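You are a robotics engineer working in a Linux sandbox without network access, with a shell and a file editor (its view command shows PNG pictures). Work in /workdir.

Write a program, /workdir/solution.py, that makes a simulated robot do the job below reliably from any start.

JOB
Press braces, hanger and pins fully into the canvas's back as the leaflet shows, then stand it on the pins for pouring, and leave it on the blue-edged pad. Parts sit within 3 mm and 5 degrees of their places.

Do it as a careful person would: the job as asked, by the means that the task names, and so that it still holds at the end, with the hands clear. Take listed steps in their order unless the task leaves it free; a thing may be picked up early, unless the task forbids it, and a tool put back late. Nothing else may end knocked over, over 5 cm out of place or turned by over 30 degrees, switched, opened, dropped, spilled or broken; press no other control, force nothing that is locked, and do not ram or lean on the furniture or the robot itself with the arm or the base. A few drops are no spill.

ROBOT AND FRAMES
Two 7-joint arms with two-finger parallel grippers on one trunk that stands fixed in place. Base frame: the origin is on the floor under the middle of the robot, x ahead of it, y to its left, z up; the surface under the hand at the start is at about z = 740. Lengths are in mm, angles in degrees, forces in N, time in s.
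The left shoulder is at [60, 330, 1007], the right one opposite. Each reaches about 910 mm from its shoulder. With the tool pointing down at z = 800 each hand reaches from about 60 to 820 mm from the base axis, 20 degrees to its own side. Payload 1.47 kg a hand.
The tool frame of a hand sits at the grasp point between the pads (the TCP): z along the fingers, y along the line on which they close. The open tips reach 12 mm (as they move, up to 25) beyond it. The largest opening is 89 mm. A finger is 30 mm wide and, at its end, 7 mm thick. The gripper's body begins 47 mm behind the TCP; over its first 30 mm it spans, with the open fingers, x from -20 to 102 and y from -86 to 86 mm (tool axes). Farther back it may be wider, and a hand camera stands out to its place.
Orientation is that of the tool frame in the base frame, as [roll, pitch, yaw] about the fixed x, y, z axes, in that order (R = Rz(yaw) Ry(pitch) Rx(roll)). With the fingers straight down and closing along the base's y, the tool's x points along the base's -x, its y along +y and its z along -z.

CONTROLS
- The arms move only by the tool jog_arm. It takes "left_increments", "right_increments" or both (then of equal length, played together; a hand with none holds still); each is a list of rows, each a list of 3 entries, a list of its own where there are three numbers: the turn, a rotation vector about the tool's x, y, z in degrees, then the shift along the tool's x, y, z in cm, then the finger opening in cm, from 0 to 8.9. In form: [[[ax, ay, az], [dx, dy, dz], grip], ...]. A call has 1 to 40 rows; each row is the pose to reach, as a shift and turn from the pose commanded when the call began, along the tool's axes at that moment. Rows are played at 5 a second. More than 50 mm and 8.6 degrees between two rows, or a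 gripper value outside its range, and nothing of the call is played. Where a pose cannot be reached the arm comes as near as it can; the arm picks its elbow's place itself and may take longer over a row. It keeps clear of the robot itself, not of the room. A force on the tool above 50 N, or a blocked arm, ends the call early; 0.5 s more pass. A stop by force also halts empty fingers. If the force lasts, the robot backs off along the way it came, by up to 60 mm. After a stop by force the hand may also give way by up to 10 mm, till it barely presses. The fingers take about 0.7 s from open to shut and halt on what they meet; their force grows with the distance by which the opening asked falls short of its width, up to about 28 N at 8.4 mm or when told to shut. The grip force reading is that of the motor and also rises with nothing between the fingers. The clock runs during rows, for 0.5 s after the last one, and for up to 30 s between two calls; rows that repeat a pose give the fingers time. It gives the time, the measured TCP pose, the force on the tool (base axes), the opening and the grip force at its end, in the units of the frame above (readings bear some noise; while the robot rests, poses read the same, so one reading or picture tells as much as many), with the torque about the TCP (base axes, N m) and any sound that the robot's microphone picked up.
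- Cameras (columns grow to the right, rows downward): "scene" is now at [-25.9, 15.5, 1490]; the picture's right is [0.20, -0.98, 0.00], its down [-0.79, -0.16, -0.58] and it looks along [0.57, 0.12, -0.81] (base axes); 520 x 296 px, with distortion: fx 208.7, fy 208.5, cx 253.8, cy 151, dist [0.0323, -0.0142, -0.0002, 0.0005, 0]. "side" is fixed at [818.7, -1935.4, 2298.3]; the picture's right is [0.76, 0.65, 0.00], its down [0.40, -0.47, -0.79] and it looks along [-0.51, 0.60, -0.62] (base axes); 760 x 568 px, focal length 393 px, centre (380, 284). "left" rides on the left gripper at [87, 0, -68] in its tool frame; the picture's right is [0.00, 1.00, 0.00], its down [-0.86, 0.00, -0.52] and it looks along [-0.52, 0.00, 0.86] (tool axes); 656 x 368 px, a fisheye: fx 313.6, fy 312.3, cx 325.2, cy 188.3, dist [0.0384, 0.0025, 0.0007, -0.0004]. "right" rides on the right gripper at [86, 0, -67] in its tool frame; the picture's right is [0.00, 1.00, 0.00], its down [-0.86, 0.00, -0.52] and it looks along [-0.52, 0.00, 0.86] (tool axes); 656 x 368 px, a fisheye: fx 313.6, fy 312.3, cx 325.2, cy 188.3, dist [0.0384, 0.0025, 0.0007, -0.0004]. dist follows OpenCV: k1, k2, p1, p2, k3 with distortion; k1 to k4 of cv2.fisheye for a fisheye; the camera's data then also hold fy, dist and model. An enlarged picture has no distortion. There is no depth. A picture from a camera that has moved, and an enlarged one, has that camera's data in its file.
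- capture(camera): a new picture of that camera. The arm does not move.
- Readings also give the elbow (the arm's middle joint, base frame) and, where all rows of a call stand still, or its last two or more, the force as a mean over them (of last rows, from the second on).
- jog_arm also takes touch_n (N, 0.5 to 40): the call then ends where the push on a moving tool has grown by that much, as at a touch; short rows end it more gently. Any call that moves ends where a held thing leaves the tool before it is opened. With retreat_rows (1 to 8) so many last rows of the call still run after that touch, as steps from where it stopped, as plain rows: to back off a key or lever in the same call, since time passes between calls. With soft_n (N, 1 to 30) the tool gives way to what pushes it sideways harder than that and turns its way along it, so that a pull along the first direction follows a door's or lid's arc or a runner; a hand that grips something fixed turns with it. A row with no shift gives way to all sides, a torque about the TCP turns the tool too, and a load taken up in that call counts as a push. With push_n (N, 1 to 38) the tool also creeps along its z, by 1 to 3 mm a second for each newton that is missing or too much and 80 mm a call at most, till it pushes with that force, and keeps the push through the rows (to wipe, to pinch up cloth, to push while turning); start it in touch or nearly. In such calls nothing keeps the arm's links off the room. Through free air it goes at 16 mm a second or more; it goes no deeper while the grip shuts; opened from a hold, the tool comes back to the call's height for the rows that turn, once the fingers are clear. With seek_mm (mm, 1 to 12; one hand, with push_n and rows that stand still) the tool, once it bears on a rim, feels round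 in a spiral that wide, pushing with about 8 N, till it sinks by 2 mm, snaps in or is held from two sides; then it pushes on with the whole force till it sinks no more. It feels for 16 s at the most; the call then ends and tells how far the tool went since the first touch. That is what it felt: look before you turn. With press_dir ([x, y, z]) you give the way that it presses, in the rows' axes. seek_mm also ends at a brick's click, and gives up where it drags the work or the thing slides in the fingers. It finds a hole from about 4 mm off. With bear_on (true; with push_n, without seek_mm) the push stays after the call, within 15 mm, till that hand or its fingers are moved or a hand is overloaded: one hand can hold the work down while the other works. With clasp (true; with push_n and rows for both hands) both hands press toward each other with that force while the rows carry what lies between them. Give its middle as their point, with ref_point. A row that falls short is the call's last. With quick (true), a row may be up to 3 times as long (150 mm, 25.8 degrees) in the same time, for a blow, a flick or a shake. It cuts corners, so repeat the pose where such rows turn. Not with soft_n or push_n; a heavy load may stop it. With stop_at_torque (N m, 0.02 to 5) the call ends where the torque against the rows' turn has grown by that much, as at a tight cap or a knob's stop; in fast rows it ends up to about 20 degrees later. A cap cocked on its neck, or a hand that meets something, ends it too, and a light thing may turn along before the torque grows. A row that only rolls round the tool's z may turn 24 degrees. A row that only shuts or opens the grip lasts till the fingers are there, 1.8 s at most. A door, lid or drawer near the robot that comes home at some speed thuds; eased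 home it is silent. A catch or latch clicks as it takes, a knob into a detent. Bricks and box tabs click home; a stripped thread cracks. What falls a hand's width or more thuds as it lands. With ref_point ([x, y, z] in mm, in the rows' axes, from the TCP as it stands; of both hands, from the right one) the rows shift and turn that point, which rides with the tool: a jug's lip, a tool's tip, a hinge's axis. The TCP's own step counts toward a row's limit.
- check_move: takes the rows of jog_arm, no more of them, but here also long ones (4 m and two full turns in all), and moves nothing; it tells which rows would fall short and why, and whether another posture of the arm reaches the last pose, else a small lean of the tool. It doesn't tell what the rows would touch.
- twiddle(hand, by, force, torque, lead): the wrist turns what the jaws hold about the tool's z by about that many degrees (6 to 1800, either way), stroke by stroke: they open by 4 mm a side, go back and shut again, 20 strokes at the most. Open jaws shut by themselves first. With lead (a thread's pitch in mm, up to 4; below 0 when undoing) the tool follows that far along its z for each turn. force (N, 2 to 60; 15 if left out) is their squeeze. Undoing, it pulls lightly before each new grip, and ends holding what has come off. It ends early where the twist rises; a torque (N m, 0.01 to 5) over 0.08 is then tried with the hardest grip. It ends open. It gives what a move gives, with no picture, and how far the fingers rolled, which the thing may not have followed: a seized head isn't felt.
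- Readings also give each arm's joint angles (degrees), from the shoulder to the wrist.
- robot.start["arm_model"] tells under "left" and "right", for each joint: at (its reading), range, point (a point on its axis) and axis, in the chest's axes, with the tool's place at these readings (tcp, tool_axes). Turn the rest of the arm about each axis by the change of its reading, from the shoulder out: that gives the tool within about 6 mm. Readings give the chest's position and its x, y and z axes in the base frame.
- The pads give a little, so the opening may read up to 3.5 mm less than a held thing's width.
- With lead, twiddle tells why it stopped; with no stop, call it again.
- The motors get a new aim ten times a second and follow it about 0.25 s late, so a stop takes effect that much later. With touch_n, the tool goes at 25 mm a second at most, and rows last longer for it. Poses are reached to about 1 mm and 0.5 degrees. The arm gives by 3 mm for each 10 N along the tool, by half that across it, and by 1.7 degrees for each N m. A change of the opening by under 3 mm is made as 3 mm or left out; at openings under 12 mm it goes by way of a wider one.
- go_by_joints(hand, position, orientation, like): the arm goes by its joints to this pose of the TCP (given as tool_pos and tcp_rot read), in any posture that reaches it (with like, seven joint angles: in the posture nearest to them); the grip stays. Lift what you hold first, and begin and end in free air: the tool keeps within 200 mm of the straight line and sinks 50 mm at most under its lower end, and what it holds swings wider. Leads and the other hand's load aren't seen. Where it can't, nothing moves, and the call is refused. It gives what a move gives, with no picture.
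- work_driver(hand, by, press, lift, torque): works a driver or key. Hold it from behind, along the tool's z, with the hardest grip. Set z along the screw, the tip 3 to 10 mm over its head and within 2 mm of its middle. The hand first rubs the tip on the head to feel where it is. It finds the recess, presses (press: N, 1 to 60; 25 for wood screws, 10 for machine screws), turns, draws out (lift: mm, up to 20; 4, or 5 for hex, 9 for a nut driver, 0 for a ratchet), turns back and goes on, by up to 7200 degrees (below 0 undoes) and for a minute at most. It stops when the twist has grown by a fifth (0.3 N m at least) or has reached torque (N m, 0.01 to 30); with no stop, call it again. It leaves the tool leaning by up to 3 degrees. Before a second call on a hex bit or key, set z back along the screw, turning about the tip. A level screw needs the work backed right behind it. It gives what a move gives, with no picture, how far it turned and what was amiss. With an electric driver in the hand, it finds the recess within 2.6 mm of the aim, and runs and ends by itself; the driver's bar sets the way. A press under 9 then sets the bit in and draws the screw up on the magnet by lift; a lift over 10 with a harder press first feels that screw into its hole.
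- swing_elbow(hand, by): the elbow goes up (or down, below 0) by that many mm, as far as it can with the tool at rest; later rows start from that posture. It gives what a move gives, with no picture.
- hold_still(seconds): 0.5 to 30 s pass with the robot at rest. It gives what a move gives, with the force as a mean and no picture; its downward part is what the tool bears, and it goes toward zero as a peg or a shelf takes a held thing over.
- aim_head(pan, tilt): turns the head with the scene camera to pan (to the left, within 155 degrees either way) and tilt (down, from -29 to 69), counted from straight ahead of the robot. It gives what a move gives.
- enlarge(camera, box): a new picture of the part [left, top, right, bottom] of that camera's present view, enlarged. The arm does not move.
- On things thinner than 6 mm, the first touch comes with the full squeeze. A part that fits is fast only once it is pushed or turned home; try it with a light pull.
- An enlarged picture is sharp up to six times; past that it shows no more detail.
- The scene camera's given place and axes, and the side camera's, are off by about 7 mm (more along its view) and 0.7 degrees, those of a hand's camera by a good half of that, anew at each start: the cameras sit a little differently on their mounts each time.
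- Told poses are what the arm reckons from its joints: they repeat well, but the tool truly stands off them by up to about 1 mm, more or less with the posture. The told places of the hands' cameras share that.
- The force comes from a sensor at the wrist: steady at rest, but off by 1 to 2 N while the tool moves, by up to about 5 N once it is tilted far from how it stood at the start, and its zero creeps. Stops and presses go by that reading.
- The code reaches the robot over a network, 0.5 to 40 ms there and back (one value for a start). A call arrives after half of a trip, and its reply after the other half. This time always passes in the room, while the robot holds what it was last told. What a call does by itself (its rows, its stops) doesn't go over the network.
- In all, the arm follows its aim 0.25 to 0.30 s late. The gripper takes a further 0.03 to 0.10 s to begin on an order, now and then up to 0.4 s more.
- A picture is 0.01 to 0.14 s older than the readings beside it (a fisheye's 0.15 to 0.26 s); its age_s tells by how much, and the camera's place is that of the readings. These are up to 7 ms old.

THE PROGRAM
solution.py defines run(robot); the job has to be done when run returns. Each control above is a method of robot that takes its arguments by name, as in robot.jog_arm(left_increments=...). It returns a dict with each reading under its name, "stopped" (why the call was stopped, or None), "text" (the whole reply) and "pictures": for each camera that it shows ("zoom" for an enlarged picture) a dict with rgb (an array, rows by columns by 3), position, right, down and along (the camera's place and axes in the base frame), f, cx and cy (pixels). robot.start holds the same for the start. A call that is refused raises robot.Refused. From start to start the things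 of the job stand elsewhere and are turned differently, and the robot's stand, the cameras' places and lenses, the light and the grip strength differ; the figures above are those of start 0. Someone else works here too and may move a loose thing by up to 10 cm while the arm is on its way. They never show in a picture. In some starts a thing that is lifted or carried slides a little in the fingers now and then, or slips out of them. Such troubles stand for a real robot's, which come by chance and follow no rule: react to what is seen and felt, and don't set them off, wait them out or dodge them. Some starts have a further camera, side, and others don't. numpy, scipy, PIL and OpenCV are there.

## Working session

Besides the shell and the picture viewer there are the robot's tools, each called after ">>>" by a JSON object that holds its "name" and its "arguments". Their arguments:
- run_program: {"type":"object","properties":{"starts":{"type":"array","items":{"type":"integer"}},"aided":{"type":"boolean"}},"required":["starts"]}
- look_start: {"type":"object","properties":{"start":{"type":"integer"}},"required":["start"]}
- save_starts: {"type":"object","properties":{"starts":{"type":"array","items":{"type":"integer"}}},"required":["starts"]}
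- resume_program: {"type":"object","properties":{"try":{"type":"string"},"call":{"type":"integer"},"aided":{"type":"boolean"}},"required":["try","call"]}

Start 0 reads:
clock: 0.0
left_tool_pos: [476.2, 299.7, 1018.4]
left_tcp_rot: [-179.9, 0.0, -179.9]
left_force: [0.0, 0.0, 0.0]
left_torque: [0.0, 0.0, 0.0]
left_finger_gap: 88.8
left_gripper_force: 0.1
left_joint angles: [75.0, -26.8, -59.8, 119.7, -23.6, 75.8, -155.6]
left_elbow: [76.0, 446.9, 1280.0]
right_tool_pos: [437.0, -153.3, 1022.4]
right_tcp_rot: [180.0, 0.0, 180.0]
right_force: [0.0, 0.0, 0.0]
right_torque: [0.0, 0.0, 0.0]
right_finger_gap: 88.8
right_gripper_force: 0.1
right_joint angles: [83.2, -20.2, -50.7, 119.9, -16.1, 73.8, -141.1]
right_elbow: [92.1, -404.0, 1292.9]
chest position: [-0.0, 0.1, 1007.1]
chest axes: [[1.0, 0.0004, 0.0], [-0.0004, 1.0, 0.0], [0.0, 0.0, 1.0]]
head pan, tilt: [11.6, 54.2]
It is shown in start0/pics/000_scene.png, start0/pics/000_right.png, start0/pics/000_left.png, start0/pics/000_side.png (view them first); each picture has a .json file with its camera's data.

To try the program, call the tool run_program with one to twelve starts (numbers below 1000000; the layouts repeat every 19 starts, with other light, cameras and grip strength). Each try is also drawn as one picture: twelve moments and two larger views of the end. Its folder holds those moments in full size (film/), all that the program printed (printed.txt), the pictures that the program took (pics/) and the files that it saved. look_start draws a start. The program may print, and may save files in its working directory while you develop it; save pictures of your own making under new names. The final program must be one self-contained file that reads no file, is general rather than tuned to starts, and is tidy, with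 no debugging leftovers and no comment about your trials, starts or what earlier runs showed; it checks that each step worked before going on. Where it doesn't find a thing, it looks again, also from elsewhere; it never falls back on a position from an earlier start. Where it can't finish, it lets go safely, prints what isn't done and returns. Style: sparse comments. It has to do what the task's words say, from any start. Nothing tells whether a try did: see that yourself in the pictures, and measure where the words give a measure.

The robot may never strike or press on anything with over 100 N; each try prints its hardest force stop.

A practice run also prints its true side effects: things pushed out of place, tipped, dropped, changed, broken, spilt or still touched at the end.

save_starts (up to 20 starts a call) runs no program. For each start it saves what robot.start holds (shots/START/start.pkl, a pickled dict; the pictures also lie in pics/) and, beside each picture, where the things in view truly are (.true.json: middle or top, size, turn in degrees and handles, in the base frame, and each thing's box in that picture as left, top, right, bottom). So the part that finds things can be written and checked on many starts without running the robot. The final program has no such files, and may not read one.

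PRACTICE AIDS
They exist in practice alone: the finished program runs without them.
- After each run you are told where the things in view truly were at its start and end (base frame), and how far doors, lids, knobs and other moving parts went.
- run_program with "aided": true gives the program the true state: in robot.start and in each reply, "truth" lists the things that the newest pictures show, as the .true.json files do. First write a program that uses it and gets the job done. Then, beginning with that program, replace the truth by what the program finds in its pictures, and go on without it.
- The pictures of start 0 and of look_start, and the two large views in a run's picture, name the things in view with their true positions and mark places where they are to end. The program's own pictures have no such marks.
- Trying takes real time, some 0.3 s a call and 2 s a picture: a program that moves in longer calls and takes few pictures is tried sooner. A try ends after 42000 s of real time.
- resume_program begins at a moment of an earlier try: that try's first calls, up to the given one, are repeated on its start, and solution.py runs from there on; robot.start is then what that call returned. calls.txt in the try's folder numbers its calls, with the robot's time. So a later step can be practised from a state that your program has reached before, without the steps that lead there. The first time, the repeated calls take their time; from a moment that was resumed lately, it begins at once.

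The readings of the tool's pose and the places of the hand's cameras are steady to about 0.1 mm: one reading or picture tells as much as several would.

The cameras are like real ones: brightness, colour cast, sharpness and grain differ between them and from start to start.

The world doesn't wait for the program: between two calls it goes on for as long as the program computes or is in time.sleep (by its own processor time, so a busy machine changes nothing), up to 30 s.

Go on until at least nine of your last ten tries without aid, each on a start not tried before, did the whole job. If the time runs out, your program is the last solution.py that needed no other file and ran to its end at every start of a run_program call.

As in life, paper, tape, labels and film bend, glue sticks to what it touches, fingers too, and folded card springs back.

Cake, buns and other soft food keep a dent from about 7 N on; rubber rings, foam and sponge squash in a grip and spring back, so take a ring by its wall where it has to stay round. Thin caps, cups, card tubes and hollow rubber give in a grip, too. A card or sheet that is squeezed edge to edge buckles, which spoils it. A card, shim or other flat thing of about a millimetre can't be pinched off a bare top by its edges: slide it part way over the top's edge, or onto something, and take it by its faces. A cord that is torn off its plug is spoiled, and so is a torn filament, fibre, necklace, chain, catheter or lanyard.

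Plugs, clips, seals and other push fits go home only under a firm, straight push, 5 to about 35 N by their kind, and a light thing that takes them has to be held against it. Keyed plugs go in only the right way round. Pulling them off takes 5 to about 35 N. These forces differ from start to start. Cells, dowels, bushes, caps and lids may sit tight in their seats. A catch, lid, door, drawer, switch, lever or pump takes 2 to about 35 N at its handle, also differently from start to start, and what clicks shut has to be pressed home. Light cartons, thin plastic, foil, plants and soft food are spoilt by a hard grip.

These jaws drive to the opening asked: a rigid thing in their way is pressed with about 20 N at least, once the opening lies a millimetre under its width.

```bash
cd /workdir; ls -laR . | head -50; cat start0/pics/*.json; nproc; free -g; python3 -c "import cv2, scipy, numpy; print(cv2.__version__, scipy.__version__, numpy.__version__)"
```

```text
.:
total 16
drwxr-xr-x  4 agent agent 4096 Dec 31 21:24 .
drwxr-xr-x 22 root  root  4096 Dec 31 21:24 ..
drwxr-xr-x  2 agent agent 4096 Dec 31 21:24 pics
drwxr-xr-x  3 agent agent 4096 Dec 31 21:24 start0

./pics:
total 8
drwxr-xr-x 2 agent agent 4096 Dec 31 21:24 .
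drwxr-xr-x 4 agent agent 4096 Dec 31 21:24 ..

./start0:
total 12
drwxr-xr-x 3 agent agent 4096 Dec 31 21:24 .
drwxr-xr-x 4 agent agent 4096 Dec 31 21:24 ..
drwxr-xr-x 2 agent agent 4096 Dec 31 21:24 pics

./start0/pics:
total 1556
drwxr-xr-x 2 agent agent   4096 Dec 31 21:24 .
drwxr-xr-x 3 agent agent   4096 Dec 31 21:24 ..
-rw-r--r-- 1 agent agent    270 Jan  1  1970 000_left.json
-rw-r--r-- 1 agent agent 372304 Jan  1  1970 000_left.png
-rw-r--r-- 1 agent agent    269 Jan  1  1970 000_right.json
-rw-r--r-- 1 agent agent 350890 Jan  1  1970 000_right.png
-rw-r--r-- 1 agent agent    273 Jan  1  1970 000_scene.json
-rw-r--r-- 1 agent agent 217088 Jan  1  1970 000_scene.png
-rw-r--r-- 1 agent agent    195 Jan  1  1970 000_side.json
-rw-r--r-- 1 agent agent 625286 Jan  1  1970 000_side.png
{"position": [389.6, 299.6, 1085.7], "right": [-0.0024, 1.0, -0.0026], "down": [0.8567, 0.0034, 0.5159], "along": [0.5159, -0.001, -0.8567], "f": 313.6, "cx": 325.2, "cy": 188.3, "fy": 312.3, "dist": [0.0384, 0.0025, 0.0007, -0.0004], "model": "fisheye", "age_s": 0.235}{"position": [350.5, -154.1, 1090.1], "right": [-0.0013, 1.0, -0.0017], "down": [0.8566, 0.002, 0.516], "along": [0.516, -0.0008, -0.8566], "f": 313.6, "cx": 325.2, "cy": 188.3, "fy": 312.3, "dist": [0.0384, 0.0025, 0.0007, -0.0004], "model": "fisheye", "age_s": 0.174}{"position": [-25.9, 15.5, 1490.0], "right": [0.2006, -0.9797, 0.0], "down": [-0.7947, -0.1628, -0.5848], "along": [0.5729, 0.1173, -0.8112], "f": 208.7, "cx": 253.8, "cy": 151.0, "fy": 208.5, "dist": [0.0323, -0.0142, -0.0002, 0.0005, 0], "model": "radial", "age_s": 0.14}{"position": [818.7, -1935.4, 2298.3], "right": [0.7595, 0.6506, 0.0], "down": [0.4021, -0.4694, -0.7861], "along": [-0.5114, 0.597, -0.618], "f": 392.9, "cx": 380.0, "cy": 284.0, "age_s": 0.115}2
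               total        used        free      shared  buff/cache   available
Mem:               3           0           3           0           0           3
Swap:              0           0           0
4.12.0 1.16.1 2.3.5
```

View /workdir/start0/pics/000_scene.png

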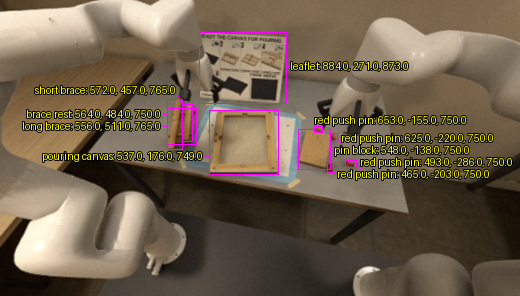

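View /workdir/start0/pics/000_right.png

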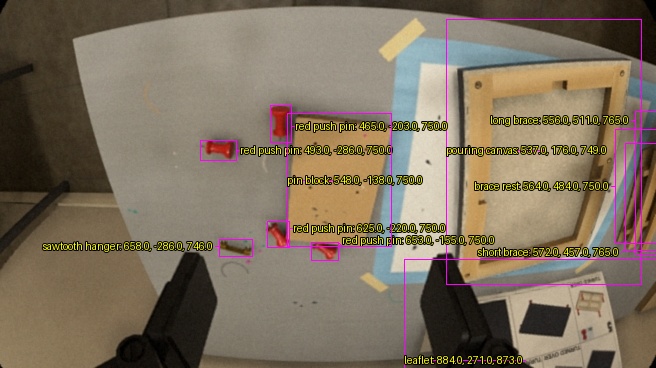

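View /workdir/start0/pics/000_left.png

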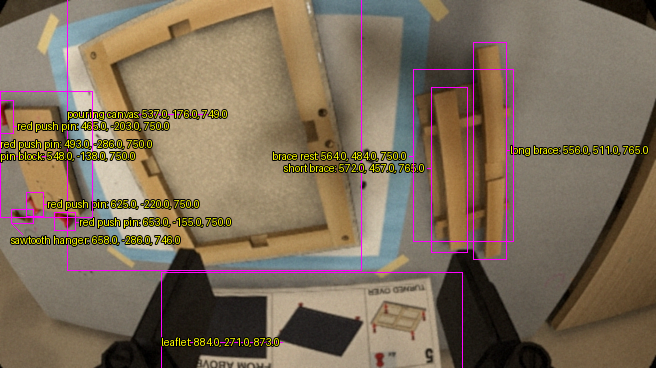

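View /workdir/start0/pics/000_side.png

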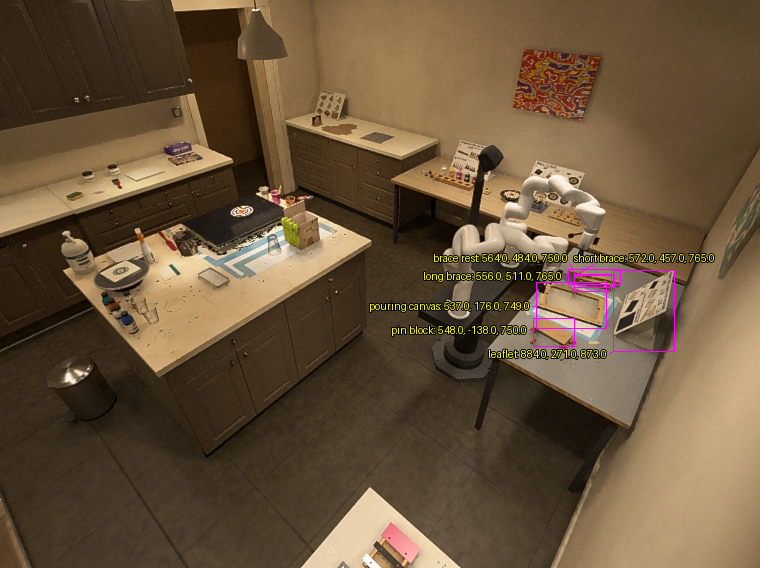

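>>> {"name": "save_starts", "arguments": {"starts": [0,1,2,3,4,5,6,7,8,9,10,11,12,13,14,15,16,17,18]}}

```text
shots/0: start.pkl, pics/000_scene.true.json, pics/000_right.true.json, pics/000_left.true.json, pics/000_side.true.json
shots/1: start.pkl, pics/000_scene.true.json, pics/000_right.true.json, pics/000_left.true.json, pics/000_side.true.json
shots/2: start.pkl, pics/000_scene.true.json, pics/000_right.true.json, pics/000_left.true.json, pics/000_side.true.json
shots/3: start.pkl, pics/000_scene.true.json, pics/000_right.true.json, pics/000_left.true.json, pics/000_side.true.json
shots/4: start.pkl, pics/000_scene.true.json, pics/000_right.true.json, pics/000_left.true.json, pics/000_side.true.json
shots/5: start.pkl, pics/000_scene.true.json, pics/000_right.true.json, pics/000_left.true.json, pics/000_side.true.json
shots/6: start.pkl, pics/000_scene.true.json, pics/000_right.true.json, pics/000_left.true.json, pics/000_side.true.json
shots/7: start.pkl, pics/000_scene.true.json, pics/000_right.true.json, pics/000_left.true.json, pics/000_side.true.json
shots/8: start.pkl, pics/000_scene.true.json, pics/000_right.true.json, pics/000_left.true.json, pics/000_side.true.json
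shots/9: start.pkl, pics/000_scene.true.json, pics/000_right.true.json, pics/000_left.true.json, pics/000_side.true.json
shots/10: start.pkl, pics/000_scene.true.json, pics/000_right.true.json, pics/000_left.true.json, pics/000_side.true.json
shots/11: start.pkl, pics/000_scene.true.json, pics/000_right.true.json, pics/000_left.true.json, pics/000_side.true.json
shots/12: start.pkl, pics/000_scene.true.json, pics/000_right.true.json, pics/000_left.true.json, pics/000_side.true.json
shots/13: start.pkl, pics/000_scene.true.json, pics/000_right.true.json, pics/000_left.true.json, pics/000_side.true.json
shots/14: start.pkl, pics/000_scene.true.json, pics/000_right.true.json, pics/000_left.true.json, pics/000_side.true.json
shots/15: start.pkl, pics/000_scene.true.json, pics/000_right.true.json, pics/000_left.true.json, pics/000_side.true.json
shots/16: start.pkl, pics/000_scene.true.json, pics/000_right.true.json, pics/000_left.true.json, pics/000_side.true.json
shots/17: start.pkl, pics/000_scene.true.json, pics/000_right.true.json, pics/000_left.true.json, pics/000_side.true.json
shots/18: start.pkl, pics/000_scene.true.json, pics/000_right.true.json, pics/000_left.true.json, pics/000_side.true.json
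```

```bash
cd /workdir; cat > solution.py <<'EOF'
import numpy as np
from PIL import Image
def run(robot):
    s = robot.start
    for k,v in s.items():
        if k not in ('pictures',):
            print(k, ':', v)
    r = robot.enlarge(camera='scene', box=[195,25,295,110])
    print(r['text'])
    for b in ([198,30,245,70],[240,30,290,70],[198,65,245,105],[240,65,290,105]):
        r = robot.enlarge(camera='scene', box=b)
    r = robot.enlarge(camera='scene', box=[200,100,300,185])
    r = robot.enlarge(camera='left', box=[60,0,380,280])
    print(r['text'])
    print({k:(v if k!='rgb' else v.shape) for k,v in r['pictures']['zoom'].items()})
EOF
```

```text
(no output)
```

>>> {"name": "run_program", "arguments": {"starts": [0], "aided": true}}

```text
start 0: the program ran to its end; ended at 0 s after 7 calls; force stops 0; side effects: none; picture: runs/002_start0/film.png
truly, at the start (base frame, mm): blue-edged pad top [555.0, 170.0, 740.0], turned -90.0 degrees; pouring canvas middle [537.0, 176.0, 749.0], turned 12.0 degrees; long brace middle [556.0, 511.0, 765.0], turned 17.0 degrees; short brace middle [572.0, 457.0, 765.0], turned -73.0 degrees; sawtooth hanger middle [658.0, -286.0, 746.0], turned 73.0 degrees; red push pin middle [465.0, -203.0, 750.0], turned -89.0 degrees; red push pin middle [653.0, -155.0, 750.0], turned -53.0 degrees; red push pin middle [625.0, -220.0, 750.0], turned -75.0 degrees; red push pin middle [493.0, -286.0, 750.0], turned -97.0 degrees; pin block middle [548.0, -138.0, 750.0], turned -97.0 degrees; brace rest middle [564.0, 484.0, 750.0], turned -73.0 degrees; leaflet middle [884.0, 271.0, 873.0], turned -85.0 degrees
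truly, at the end (base frame, mm): blue-edged pad top [555.0, 170.0, 740.0], turned -90.0 degrees; pouring canvas middle [537.0, 176.0, 749.0], turned 12.0 degrees; long brace middle [556.0, 511.0, 765.0], turned 17.0 degrees; short brace middle [572.0, 457.0, 765.0], turned -73.0 degrees; sawtooth hanger middle [658.0, -286.0, 746.0], turned 73.0 degrees; red push pin middle [465.0, -203.0, 750.0], turned -89.0 degrees; red push pin middle [653.0, -155.0, 750.0], turned -53.0 degrees; red push pin middle [625.0, -220.0, 750.0], turned -75.0 degrees; red push pin middle [493.0, -286.0, 750.0], turned -97.0 degrees; pin block middle [548.0, -138.0, 750.0], turned -97.0 degrees; brace rest middle [564.0, 484.0, 750.0], turned -73.0 degrees; leaflet middle [884.0, 271.0, 873.0], turned -85.0 degrees
, 'centre': [625.0, -220.0, 750.0], 'size': [23.0, 23.0, 43.0], 'yaw': -75.0, 'tilt': 86, 'foot_top_z': [734.0, 765.0]}, {'name': 'red push pin', 'centre': [493.0, -286.0, 750.0], 'size': [23.0, 23.0, 43.0], 'yaw': -97.0, 'tilt': 86, 'foot_top_z': [737.0, 763.0]}, {'name': 'pin block', 'centre': [548.0, -138.0, 750.0], 'size': [110.0, 180.0, 20.0], 'yaw': -97.0, 'tilt': 0, 'foot_top_z': [740.0, 760.0]}, {'name': 'brace rest', 'centre': [564.0, 484.0, 750.0], 'size': [110.0, 220.0, 20.0], 'yaw': -73.0, 'tilt': 0, 'foot_top_z': [740.0, 760.0]}, {'name': 'leaflet', 'centre': [884.0, 271.0, 873.0], 'size': [420.0, 193.0, 265.0], 'yaw': -85.0, 'tilt': 0, 'foot_top_z': [740.0, 1005.0]}]
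arm_model : {'left': {'at': [75.04, -26.82, -59.79, 119.72, -23.64, 75.79, -155.63], 'range': [[-175.0, 175.0], [-116.0, 118.0], [-175.0, 175.0], [-3.0, 181.0], [-175.0, 175.0], [-95.0, 178.0], [-175.0, 175.0]], 'point': [[60.0, 330.0, 0.0], [60.0, 330.0, 0.0], [25.9, 457.7, 261.5], [75.8, 446.6, 273.4], [407.1, 331.2, 258.2], [407.1, 331.2, 258.2], [476.3, 299.8, 161.2]], 'axis': [[0.0, 0.0, -1.0], [0.9661, 0.2581, 0.0], [0.1165, -0.4358, -0.8925], [0.2871, 0.875, -0.3898], [-0.8835, 0.3991, 0.2452], [0.4114, 0.9114, -0.0012], [0.0003, 0.0012, 1.0]], 'slides': [False, False, False, False, False, False, False], 'tcp': [476.3, 299.6, 11.4], 'tool_axes': [[-1.0, -0.0012, 0.0003], [-0.0012, 1.0, -0.0012], [-0.0003, -0.0012, -1.0]]}, 'right': {'at': [83.2, -20.18, -50.69, 119.95, -16.15, 73.79, -141.08], 'range': [[-175.0, 175.0], [-116.0, 118.0], [-175.0, 175.0], [-3.0, 181.0], [-175.0, 175.0], [-95.0, 178.0], [-175.0, 175.0]], 'point': [[60.0, -330.0, 0.0], [60.0, -330.0, 0.0], [48.0, -430.4, 275.0], [92.1, -404.2, 286.5], [377.7, -201.3, 262.4], [377.7, -201.3, 262.4], [436.8, -153.5, 165.3]], 'axis': [[0.0, 0.0, 1.0], [-0.993, 0.1184, 0.0], [-0.0408, -0.3425, 0.9386], [-0.5431, 0.7962, 0.2669], [0.7471, 0.6032, -0.2792], [-0.6282, 0.778, -0.0002], [0.0, -0.0002, -1.0]], 'slides': [False, False, False, False, False, False, False], 'tcp': [436.8, -153.6, 15.5], 'tool_axes': [[-1.0, 0.0001, 0.0], [0.0001, 1.0, -0.0002], [0.0, -0.0002, -1.0]]}}
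3.52 times; it has an f, cx and cy of its own
1.43 times; it has an f, cx and cy of its own
{'position': array([ 389.8,  299.4, 1085.7]), 'right': array([-0.0021,  1.    , -0.0027]), 'down': array([0.8566, 0.0032, 0.516 ]), 'along': array([ 0.516 , -0.0012, -0.8566]), 'f': 449.4, 'cx': 566.9, 'cy': 442.8, 'age_s': 0.244, 'rgb': (656, 656, 3)}
```

```bash
cd /workdir; ls -R runs/002_start0 | head -50; cat runs/002_start0/printed.txt | cut -c1-3000; cat shots/0/pics/000_scene.true.json; cat runs/002_start0/calls.txt
```

```text
runs/002_start0:
calls.txt
film
film.png
pics
printed.txt
solution.py

runs/002_start0/film:
00_0s.png
01_0s.png
02_0s.png
03_0s.png
04_0s.png
05_0s.png
06_0s.png
07_0s.png
08_0s.png
09_0s.png
10_0s.png
11_0s.png

runs/002_start0/pics:
000_left.json
000_left.png
000_right.json
000_right.png
000_scene.json
000_scene.png
000_side.json
000_side.png
001_zoom.json
001_zoom.png
002_zoom.json
002_zoom.png
003_zoom.json
003_zoom.png
004_zoom.json
004_zoom.png
005_zoom.json
005_zoom.png
006_zoom.json
006_zoom.png
007_zoom.json
007_zoom.png
stopped : None
text : clock: 0.0
left_tool_pos: [476.2, 299.7, 1018.4]
left_tcp_rot: [-179.9, 0.0, -179.9]
left_force: [0.0, 0.0, 0.0]
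left_torque: [0.0, 0.0, 0.0]
left_finger_gap: 88.8
left_gripper_force: 0.1
left_joint angles: [75.0, -26.8, -59.8, 119.7, -23.6, 75.8, -155.6]
left_elbow: [76.0, 446.9, 1280.0]
right_tool_pos: [437.0, -153.3, 1022.4]
right_tcp_rot: [180.0, 0.0, 180.0]
right_force: [0.0, 0.0, 0.0]
right_torque: [0.0, 0.0, 0.0]
right_finger_gap: 88.8
right_gripper_force: 0.1
right_joint angles: [83.2, -20.2, -50.7, 119.9, -16.1, 73.8, -141.1]
right_elbow: [92.1, -404.0, 1292.9]
chest position: [-0.0, 0.1, 1007.1]
chest axes: [[1.0, 0.0004, 0.0], [-0.0004, 1.0, 0.0], [0.0, 0.0, 1.0]]
head pan, tilt: [11.6, 54.2]
clock : 0.0
left_tool_pos : [476.2, 299.7, 1018.4]
left_tcp_rot : [-179.9, 0.0, -179.9]
left_force : [0.0, 0.0, 0.0]
left_torque : [0.0, 0.0, 0.0]
left_finger_gap : 88.8
left_gripper_force : 0.1
left_joint angles : [75.0, -26.8, -59.8, 119.7, -23.6, 75.8, -155.6]
left_elbow : [76.0, 446.9, 1280.0]
right_tool_pos : [437.0, -153.3, 1022.4]
right_tcp_rot : [180.0, 0.0, 180.0]
right_force : [0.0, 0.0, 0.0]
right_torque : [0.0, 0.0, 0.0]
right_finger_gap : 88.8
right_gripper_force : 0.1
right_joint angles : [83.2, -20.2, -50.7, 119.9, -16.1, 73.8, -141.1]
right_elbow : [92.1, -404.0, 1292.9]
chest position : [-0.0, 0.1, 1007.1]
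chest axes : [[1.0, 0.0004, 0.0], [-0.0004, 1.0, 0.0], [0.0, 0.0, 1.0]]
head pan, tilt : [11.6, 54.2]
truth : [{'name': 'blue-edged pad', 'top': [555.0, 170.0, 740.0], 'size': [480.0, 390.0], 'yaw': -90.0}, {'name': 'pouring canvas', 'centre': [537.0, 176.0, 749.0], 'size': [356.0, 279.0, 18.0], 'yaw': 12.0, 'tilt': 0, 'foot_top_z': [740.0, 758.0]}, {'name': 'long brace', 'centre': [556.0, 511.0, 765.0], 'size': [307.0, 25.0, 10.0], 'yaw': 17.0, 'tilt': 0, 'foot_top_z': [760.0, 770.0]}, {'name': 'short brace', 'centre': [572.0, 457.0, 765.0], 'size': [25.0, 230.0, 10.0], 'yaw': -73.0, 'tilt': 0, 'foot_top_z': [760.0, 770.0]}, {'name': 'sawtooth hanger', 'centre': [658.0, -286.0, 746.0], 'size': [49.0, 12.0, 16.0], 'yaw': 73.0, 'tilt': 90, 'foot_top_z': [740.0, 752.0]}, {'name': 'red push pin', 'centre': [465.0, -203.0, 750.0], 'size': [23.0, 23.0, 43.0], 'yaw': -89.0, 'tilt': 85, 'foot_top_z': [732.0, 768.0]}, {'name': 'red push pin', 'centre': [653.0, -155.0, 750.0], 'size': [23.0, 23.0, 43.0], 'yaw': -53.0, 'tilt': 86, 'foot_top_z': [734.0, 765.0]}, {'name': 'red push pin', 'centre': [625.0, -220.0, 750.0], 'size': [23.0, 23.0, 43.0], 'yaw': -75.0, 'tilt': 86, 'foot_top_z': [734.0, 765.0]}, {'name': 'red push pin', 'centre': [493.0, -286.0, 750.0], 'size': [23.0, 23.0, 43.0], 'yaw': -97.0, 'tilt': 86, 'foot_top_z': [737.0, 763.0]}, {'name': 'pin block', 'centre': [548.0, -138.0, 750.0], 'size': [110.0, 180.0, 20.0], 'yaw': -97.0, 'tilt': 0, 'foot_top_z': [740.0, 760.0]}, {'name': 'brace rest', 'centre': [564.0, 484.0, 750.0], 'size': [110.0, 220.0, 20.0], 'yaw': -73.0, 'tilt': 0, 'foot_top_z': [740.0, 760.0]}, {'name': 'leaflet', 'centre': [884.0, 271.0, 873.0], 'size': [420.0, 193.0, 265.0], 'yaw': -85.0, 'tilt': 0, 'foot_top_z': [740.0, 1005.0]}]
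arm_model : {'left': {'at': [75.04, -26.82, -59.79, 119.72, -23.64, 75.79, -155.63], 'range': [[-175.0, 175.0], [-116.0, 118.0], [-175.0, 175.0], [-3.0, 181.0], [-175.0, 175.0], [-95.0, 178.0], [-175.0, 175.0]], 'point': [[60.0, 330.0, 0.0], [60.0, 330.0, 0.0], [25.9, 457.7, 261.5], [75.8, 446.6, 273.4], [407.1, 331.2, 258.2], [407.1, 331.2, 258.2], [476.3, 299.8, 161.2]], 'axis': [[0.0, 0.0, -1.0], [0.9661, 0.2581, 0.0], [0.1165, -0.4358, -0.8925], [0.2871, 0.875, -0.3898], [-0.8835, 0.3991, 0.2452], [0.4114, 0.9114, -0.0012], [0.0003, 0.0012, 1.0]], 'slides': [False, False, False, False, False, False, False], 'tcp': [476.3, 299.6, 11.4], 'tool_axes': [[-1.0, -0.0012, 0.0003], [-0.0012, 1.0, -0.0012], [-0.0003, -0.0012, -1.0]]}, 'right': {'at': [83.2, -20.18, -50.69, 119.95, -16.15, 73.79, -141.08], 'range': [[-175.0, 175.0], [-116.0, 118.0], [-175.0, 175.0], [-3.0, 181.0], [-175.0, 175.0], [-95.0, 178.0], [-175.0, 175.0]], 'point': [[60.0, -330.0, 0.0], [60.0, -330.0, 0.0], [48.0, -430.4, 275.0], [92.1, -404.2, 286.5], [377.7, -201.3, 262.4], [377.7, -201.3, 262.4], [436.8, -153.5, 165.3]], 'axis': [[0.0, 0.0, 1.0], [-0.993, 0.1184, 0.0], [-0.0408, -0.3425, 0.9386], [-0.5431, 0.7962, 0.2669], [0.7471, 0.6032, -0.2792], [-0.6282, 0.778, -0.0002], [0.0, -0.0002, -1.0]], 'slides': [False, False, False, False, False, False, False], 'tcp': [436.8, -153.6, 15.5], 'tool_axes': [[-1.0, 0.0001, 0.0], [0.0001, 1.0, -0.0002], [0.0, -0.0002, -1.0]]}}
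3.52 times; it has an f, cx and cy of its own
1.43 times; it has an f, cx and cy of its own
{'position': array([ 389.8,  299.4, 1085.7]), 'right': array([-0.0021,  1.    , -0.0027]), 'down': array([0.8566, 0.0032, 0.516 ]), 'along': array([ 0.516 , -0.0012, -0.8566]), 'f': 449.4, 'cx': 566.9, 'cy': 442.8, 'age_s': 0.244, 'rgb': (656, 656, 3)}
{"time_s": 0.0, "things": [{"name": "blue-edged pad", "top": [555.0, 170.0, 740.0], "size": [480.0, 390.0], "yaw": -90.0}, {"name": "pouring canvas", "centre": [537.0, 176.0, 749.0], "size": [356.0, 279.0, 18.0], "yaw": 12.0, "tilt": 0, "foot_top_z": [740.0, 758.0], "box": [209, 110, 278, 174]}, {"name": "long brace", "centre": [556.0, 511.0, 765.0], "size": [307.0, 25.0, 10.0], "yaw": 17.0, "tilt": 0, "foot_top_z": [760.0, 770.0], "box": [167, 99, 182, 149]}, {"name": "short brace", "centre": [572.0, 457.0, 765.0], "size": [25.0, 230.0, 10.0], "yaw": -73.0, "tilt": 0, "foot_top_z": [760.0, 770.0], "box": [182, 104, 192, 141]}, {"name": "sawtooth hanger", "centre": [658.0, -286.0, 746.0], "size": [49.0, 12.0, 16.0], "yaw": 73.0, "tilt": 90, "foot_top_z": [740.0, 752.0]}, {"name": "red push pin", "centre": [465.0, -203.0, 750.0], "size": [23.0, 23.0, 43.0], "yaw": -89.0, "tilt": 85, "foot_top_z": [732.0, 768.0], "box": [327, 163, 333, 172]}, {"name": "red push pin", "centre": [653.0, -155.0, 750.0], "size": [23.0, 23.0, 43.0], "yaw": -53.0, "tilt": 86, "foot_top_z": [734.0, 765.0], "box": [314, 126, 322, 132]}, {"name": "red push pin", "centre": [625.0, -220.0, 750.0], "size": [23.0, 23.0, 43.0], "yaw": -75.0, "tilt": 86, "foot_top_z": [734.0, 765.0], "box": [330, 133, 337, 141]}, {"name": "red push pin", "centre": [493.0, -286.0, 750.0], "size": [23.0, 23.0, 43.0], "yaw": -97.0, "tilt": 86, "foot_top_z": [737.0, 763.0], "box": [345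, 160, 356, 167]}, {"name": "pin block", "centre": [548.0, -138.0, 750.0], "size": [110.0, 180.0, 20.0], "yaw": -97.0, "tilt": 0, "foot_top_z": [740.0, 760.0], "box": [298, 129, 330, 169]}, {"name": "brace rest", "centre": [564.0, 484.0, 750.0], "size": [110.0, 220.0, 20.0], "yaw": -73.0, "tilt": 0, "foot_top_z": [740.0, 760.0], "box": [167, 108, 196, 144]}, {"name": "leaflet", "centre": [884.0, 271.0, 873.0], "size": [420.0, 193.0, 265.0], "yaw": -85.0, "tilt": 0, "foot_top_z": [740.0, 1005.0], "box": [199, 32, 286, 103]}]}1 0.1 s enlarge
2 0.1 s enlarge
3 0.1 s enlarge
4 0.1 s enlarge
5 0.2 s enlarge
6 0.2 s enlarge
7 0.2 s enlarge
```

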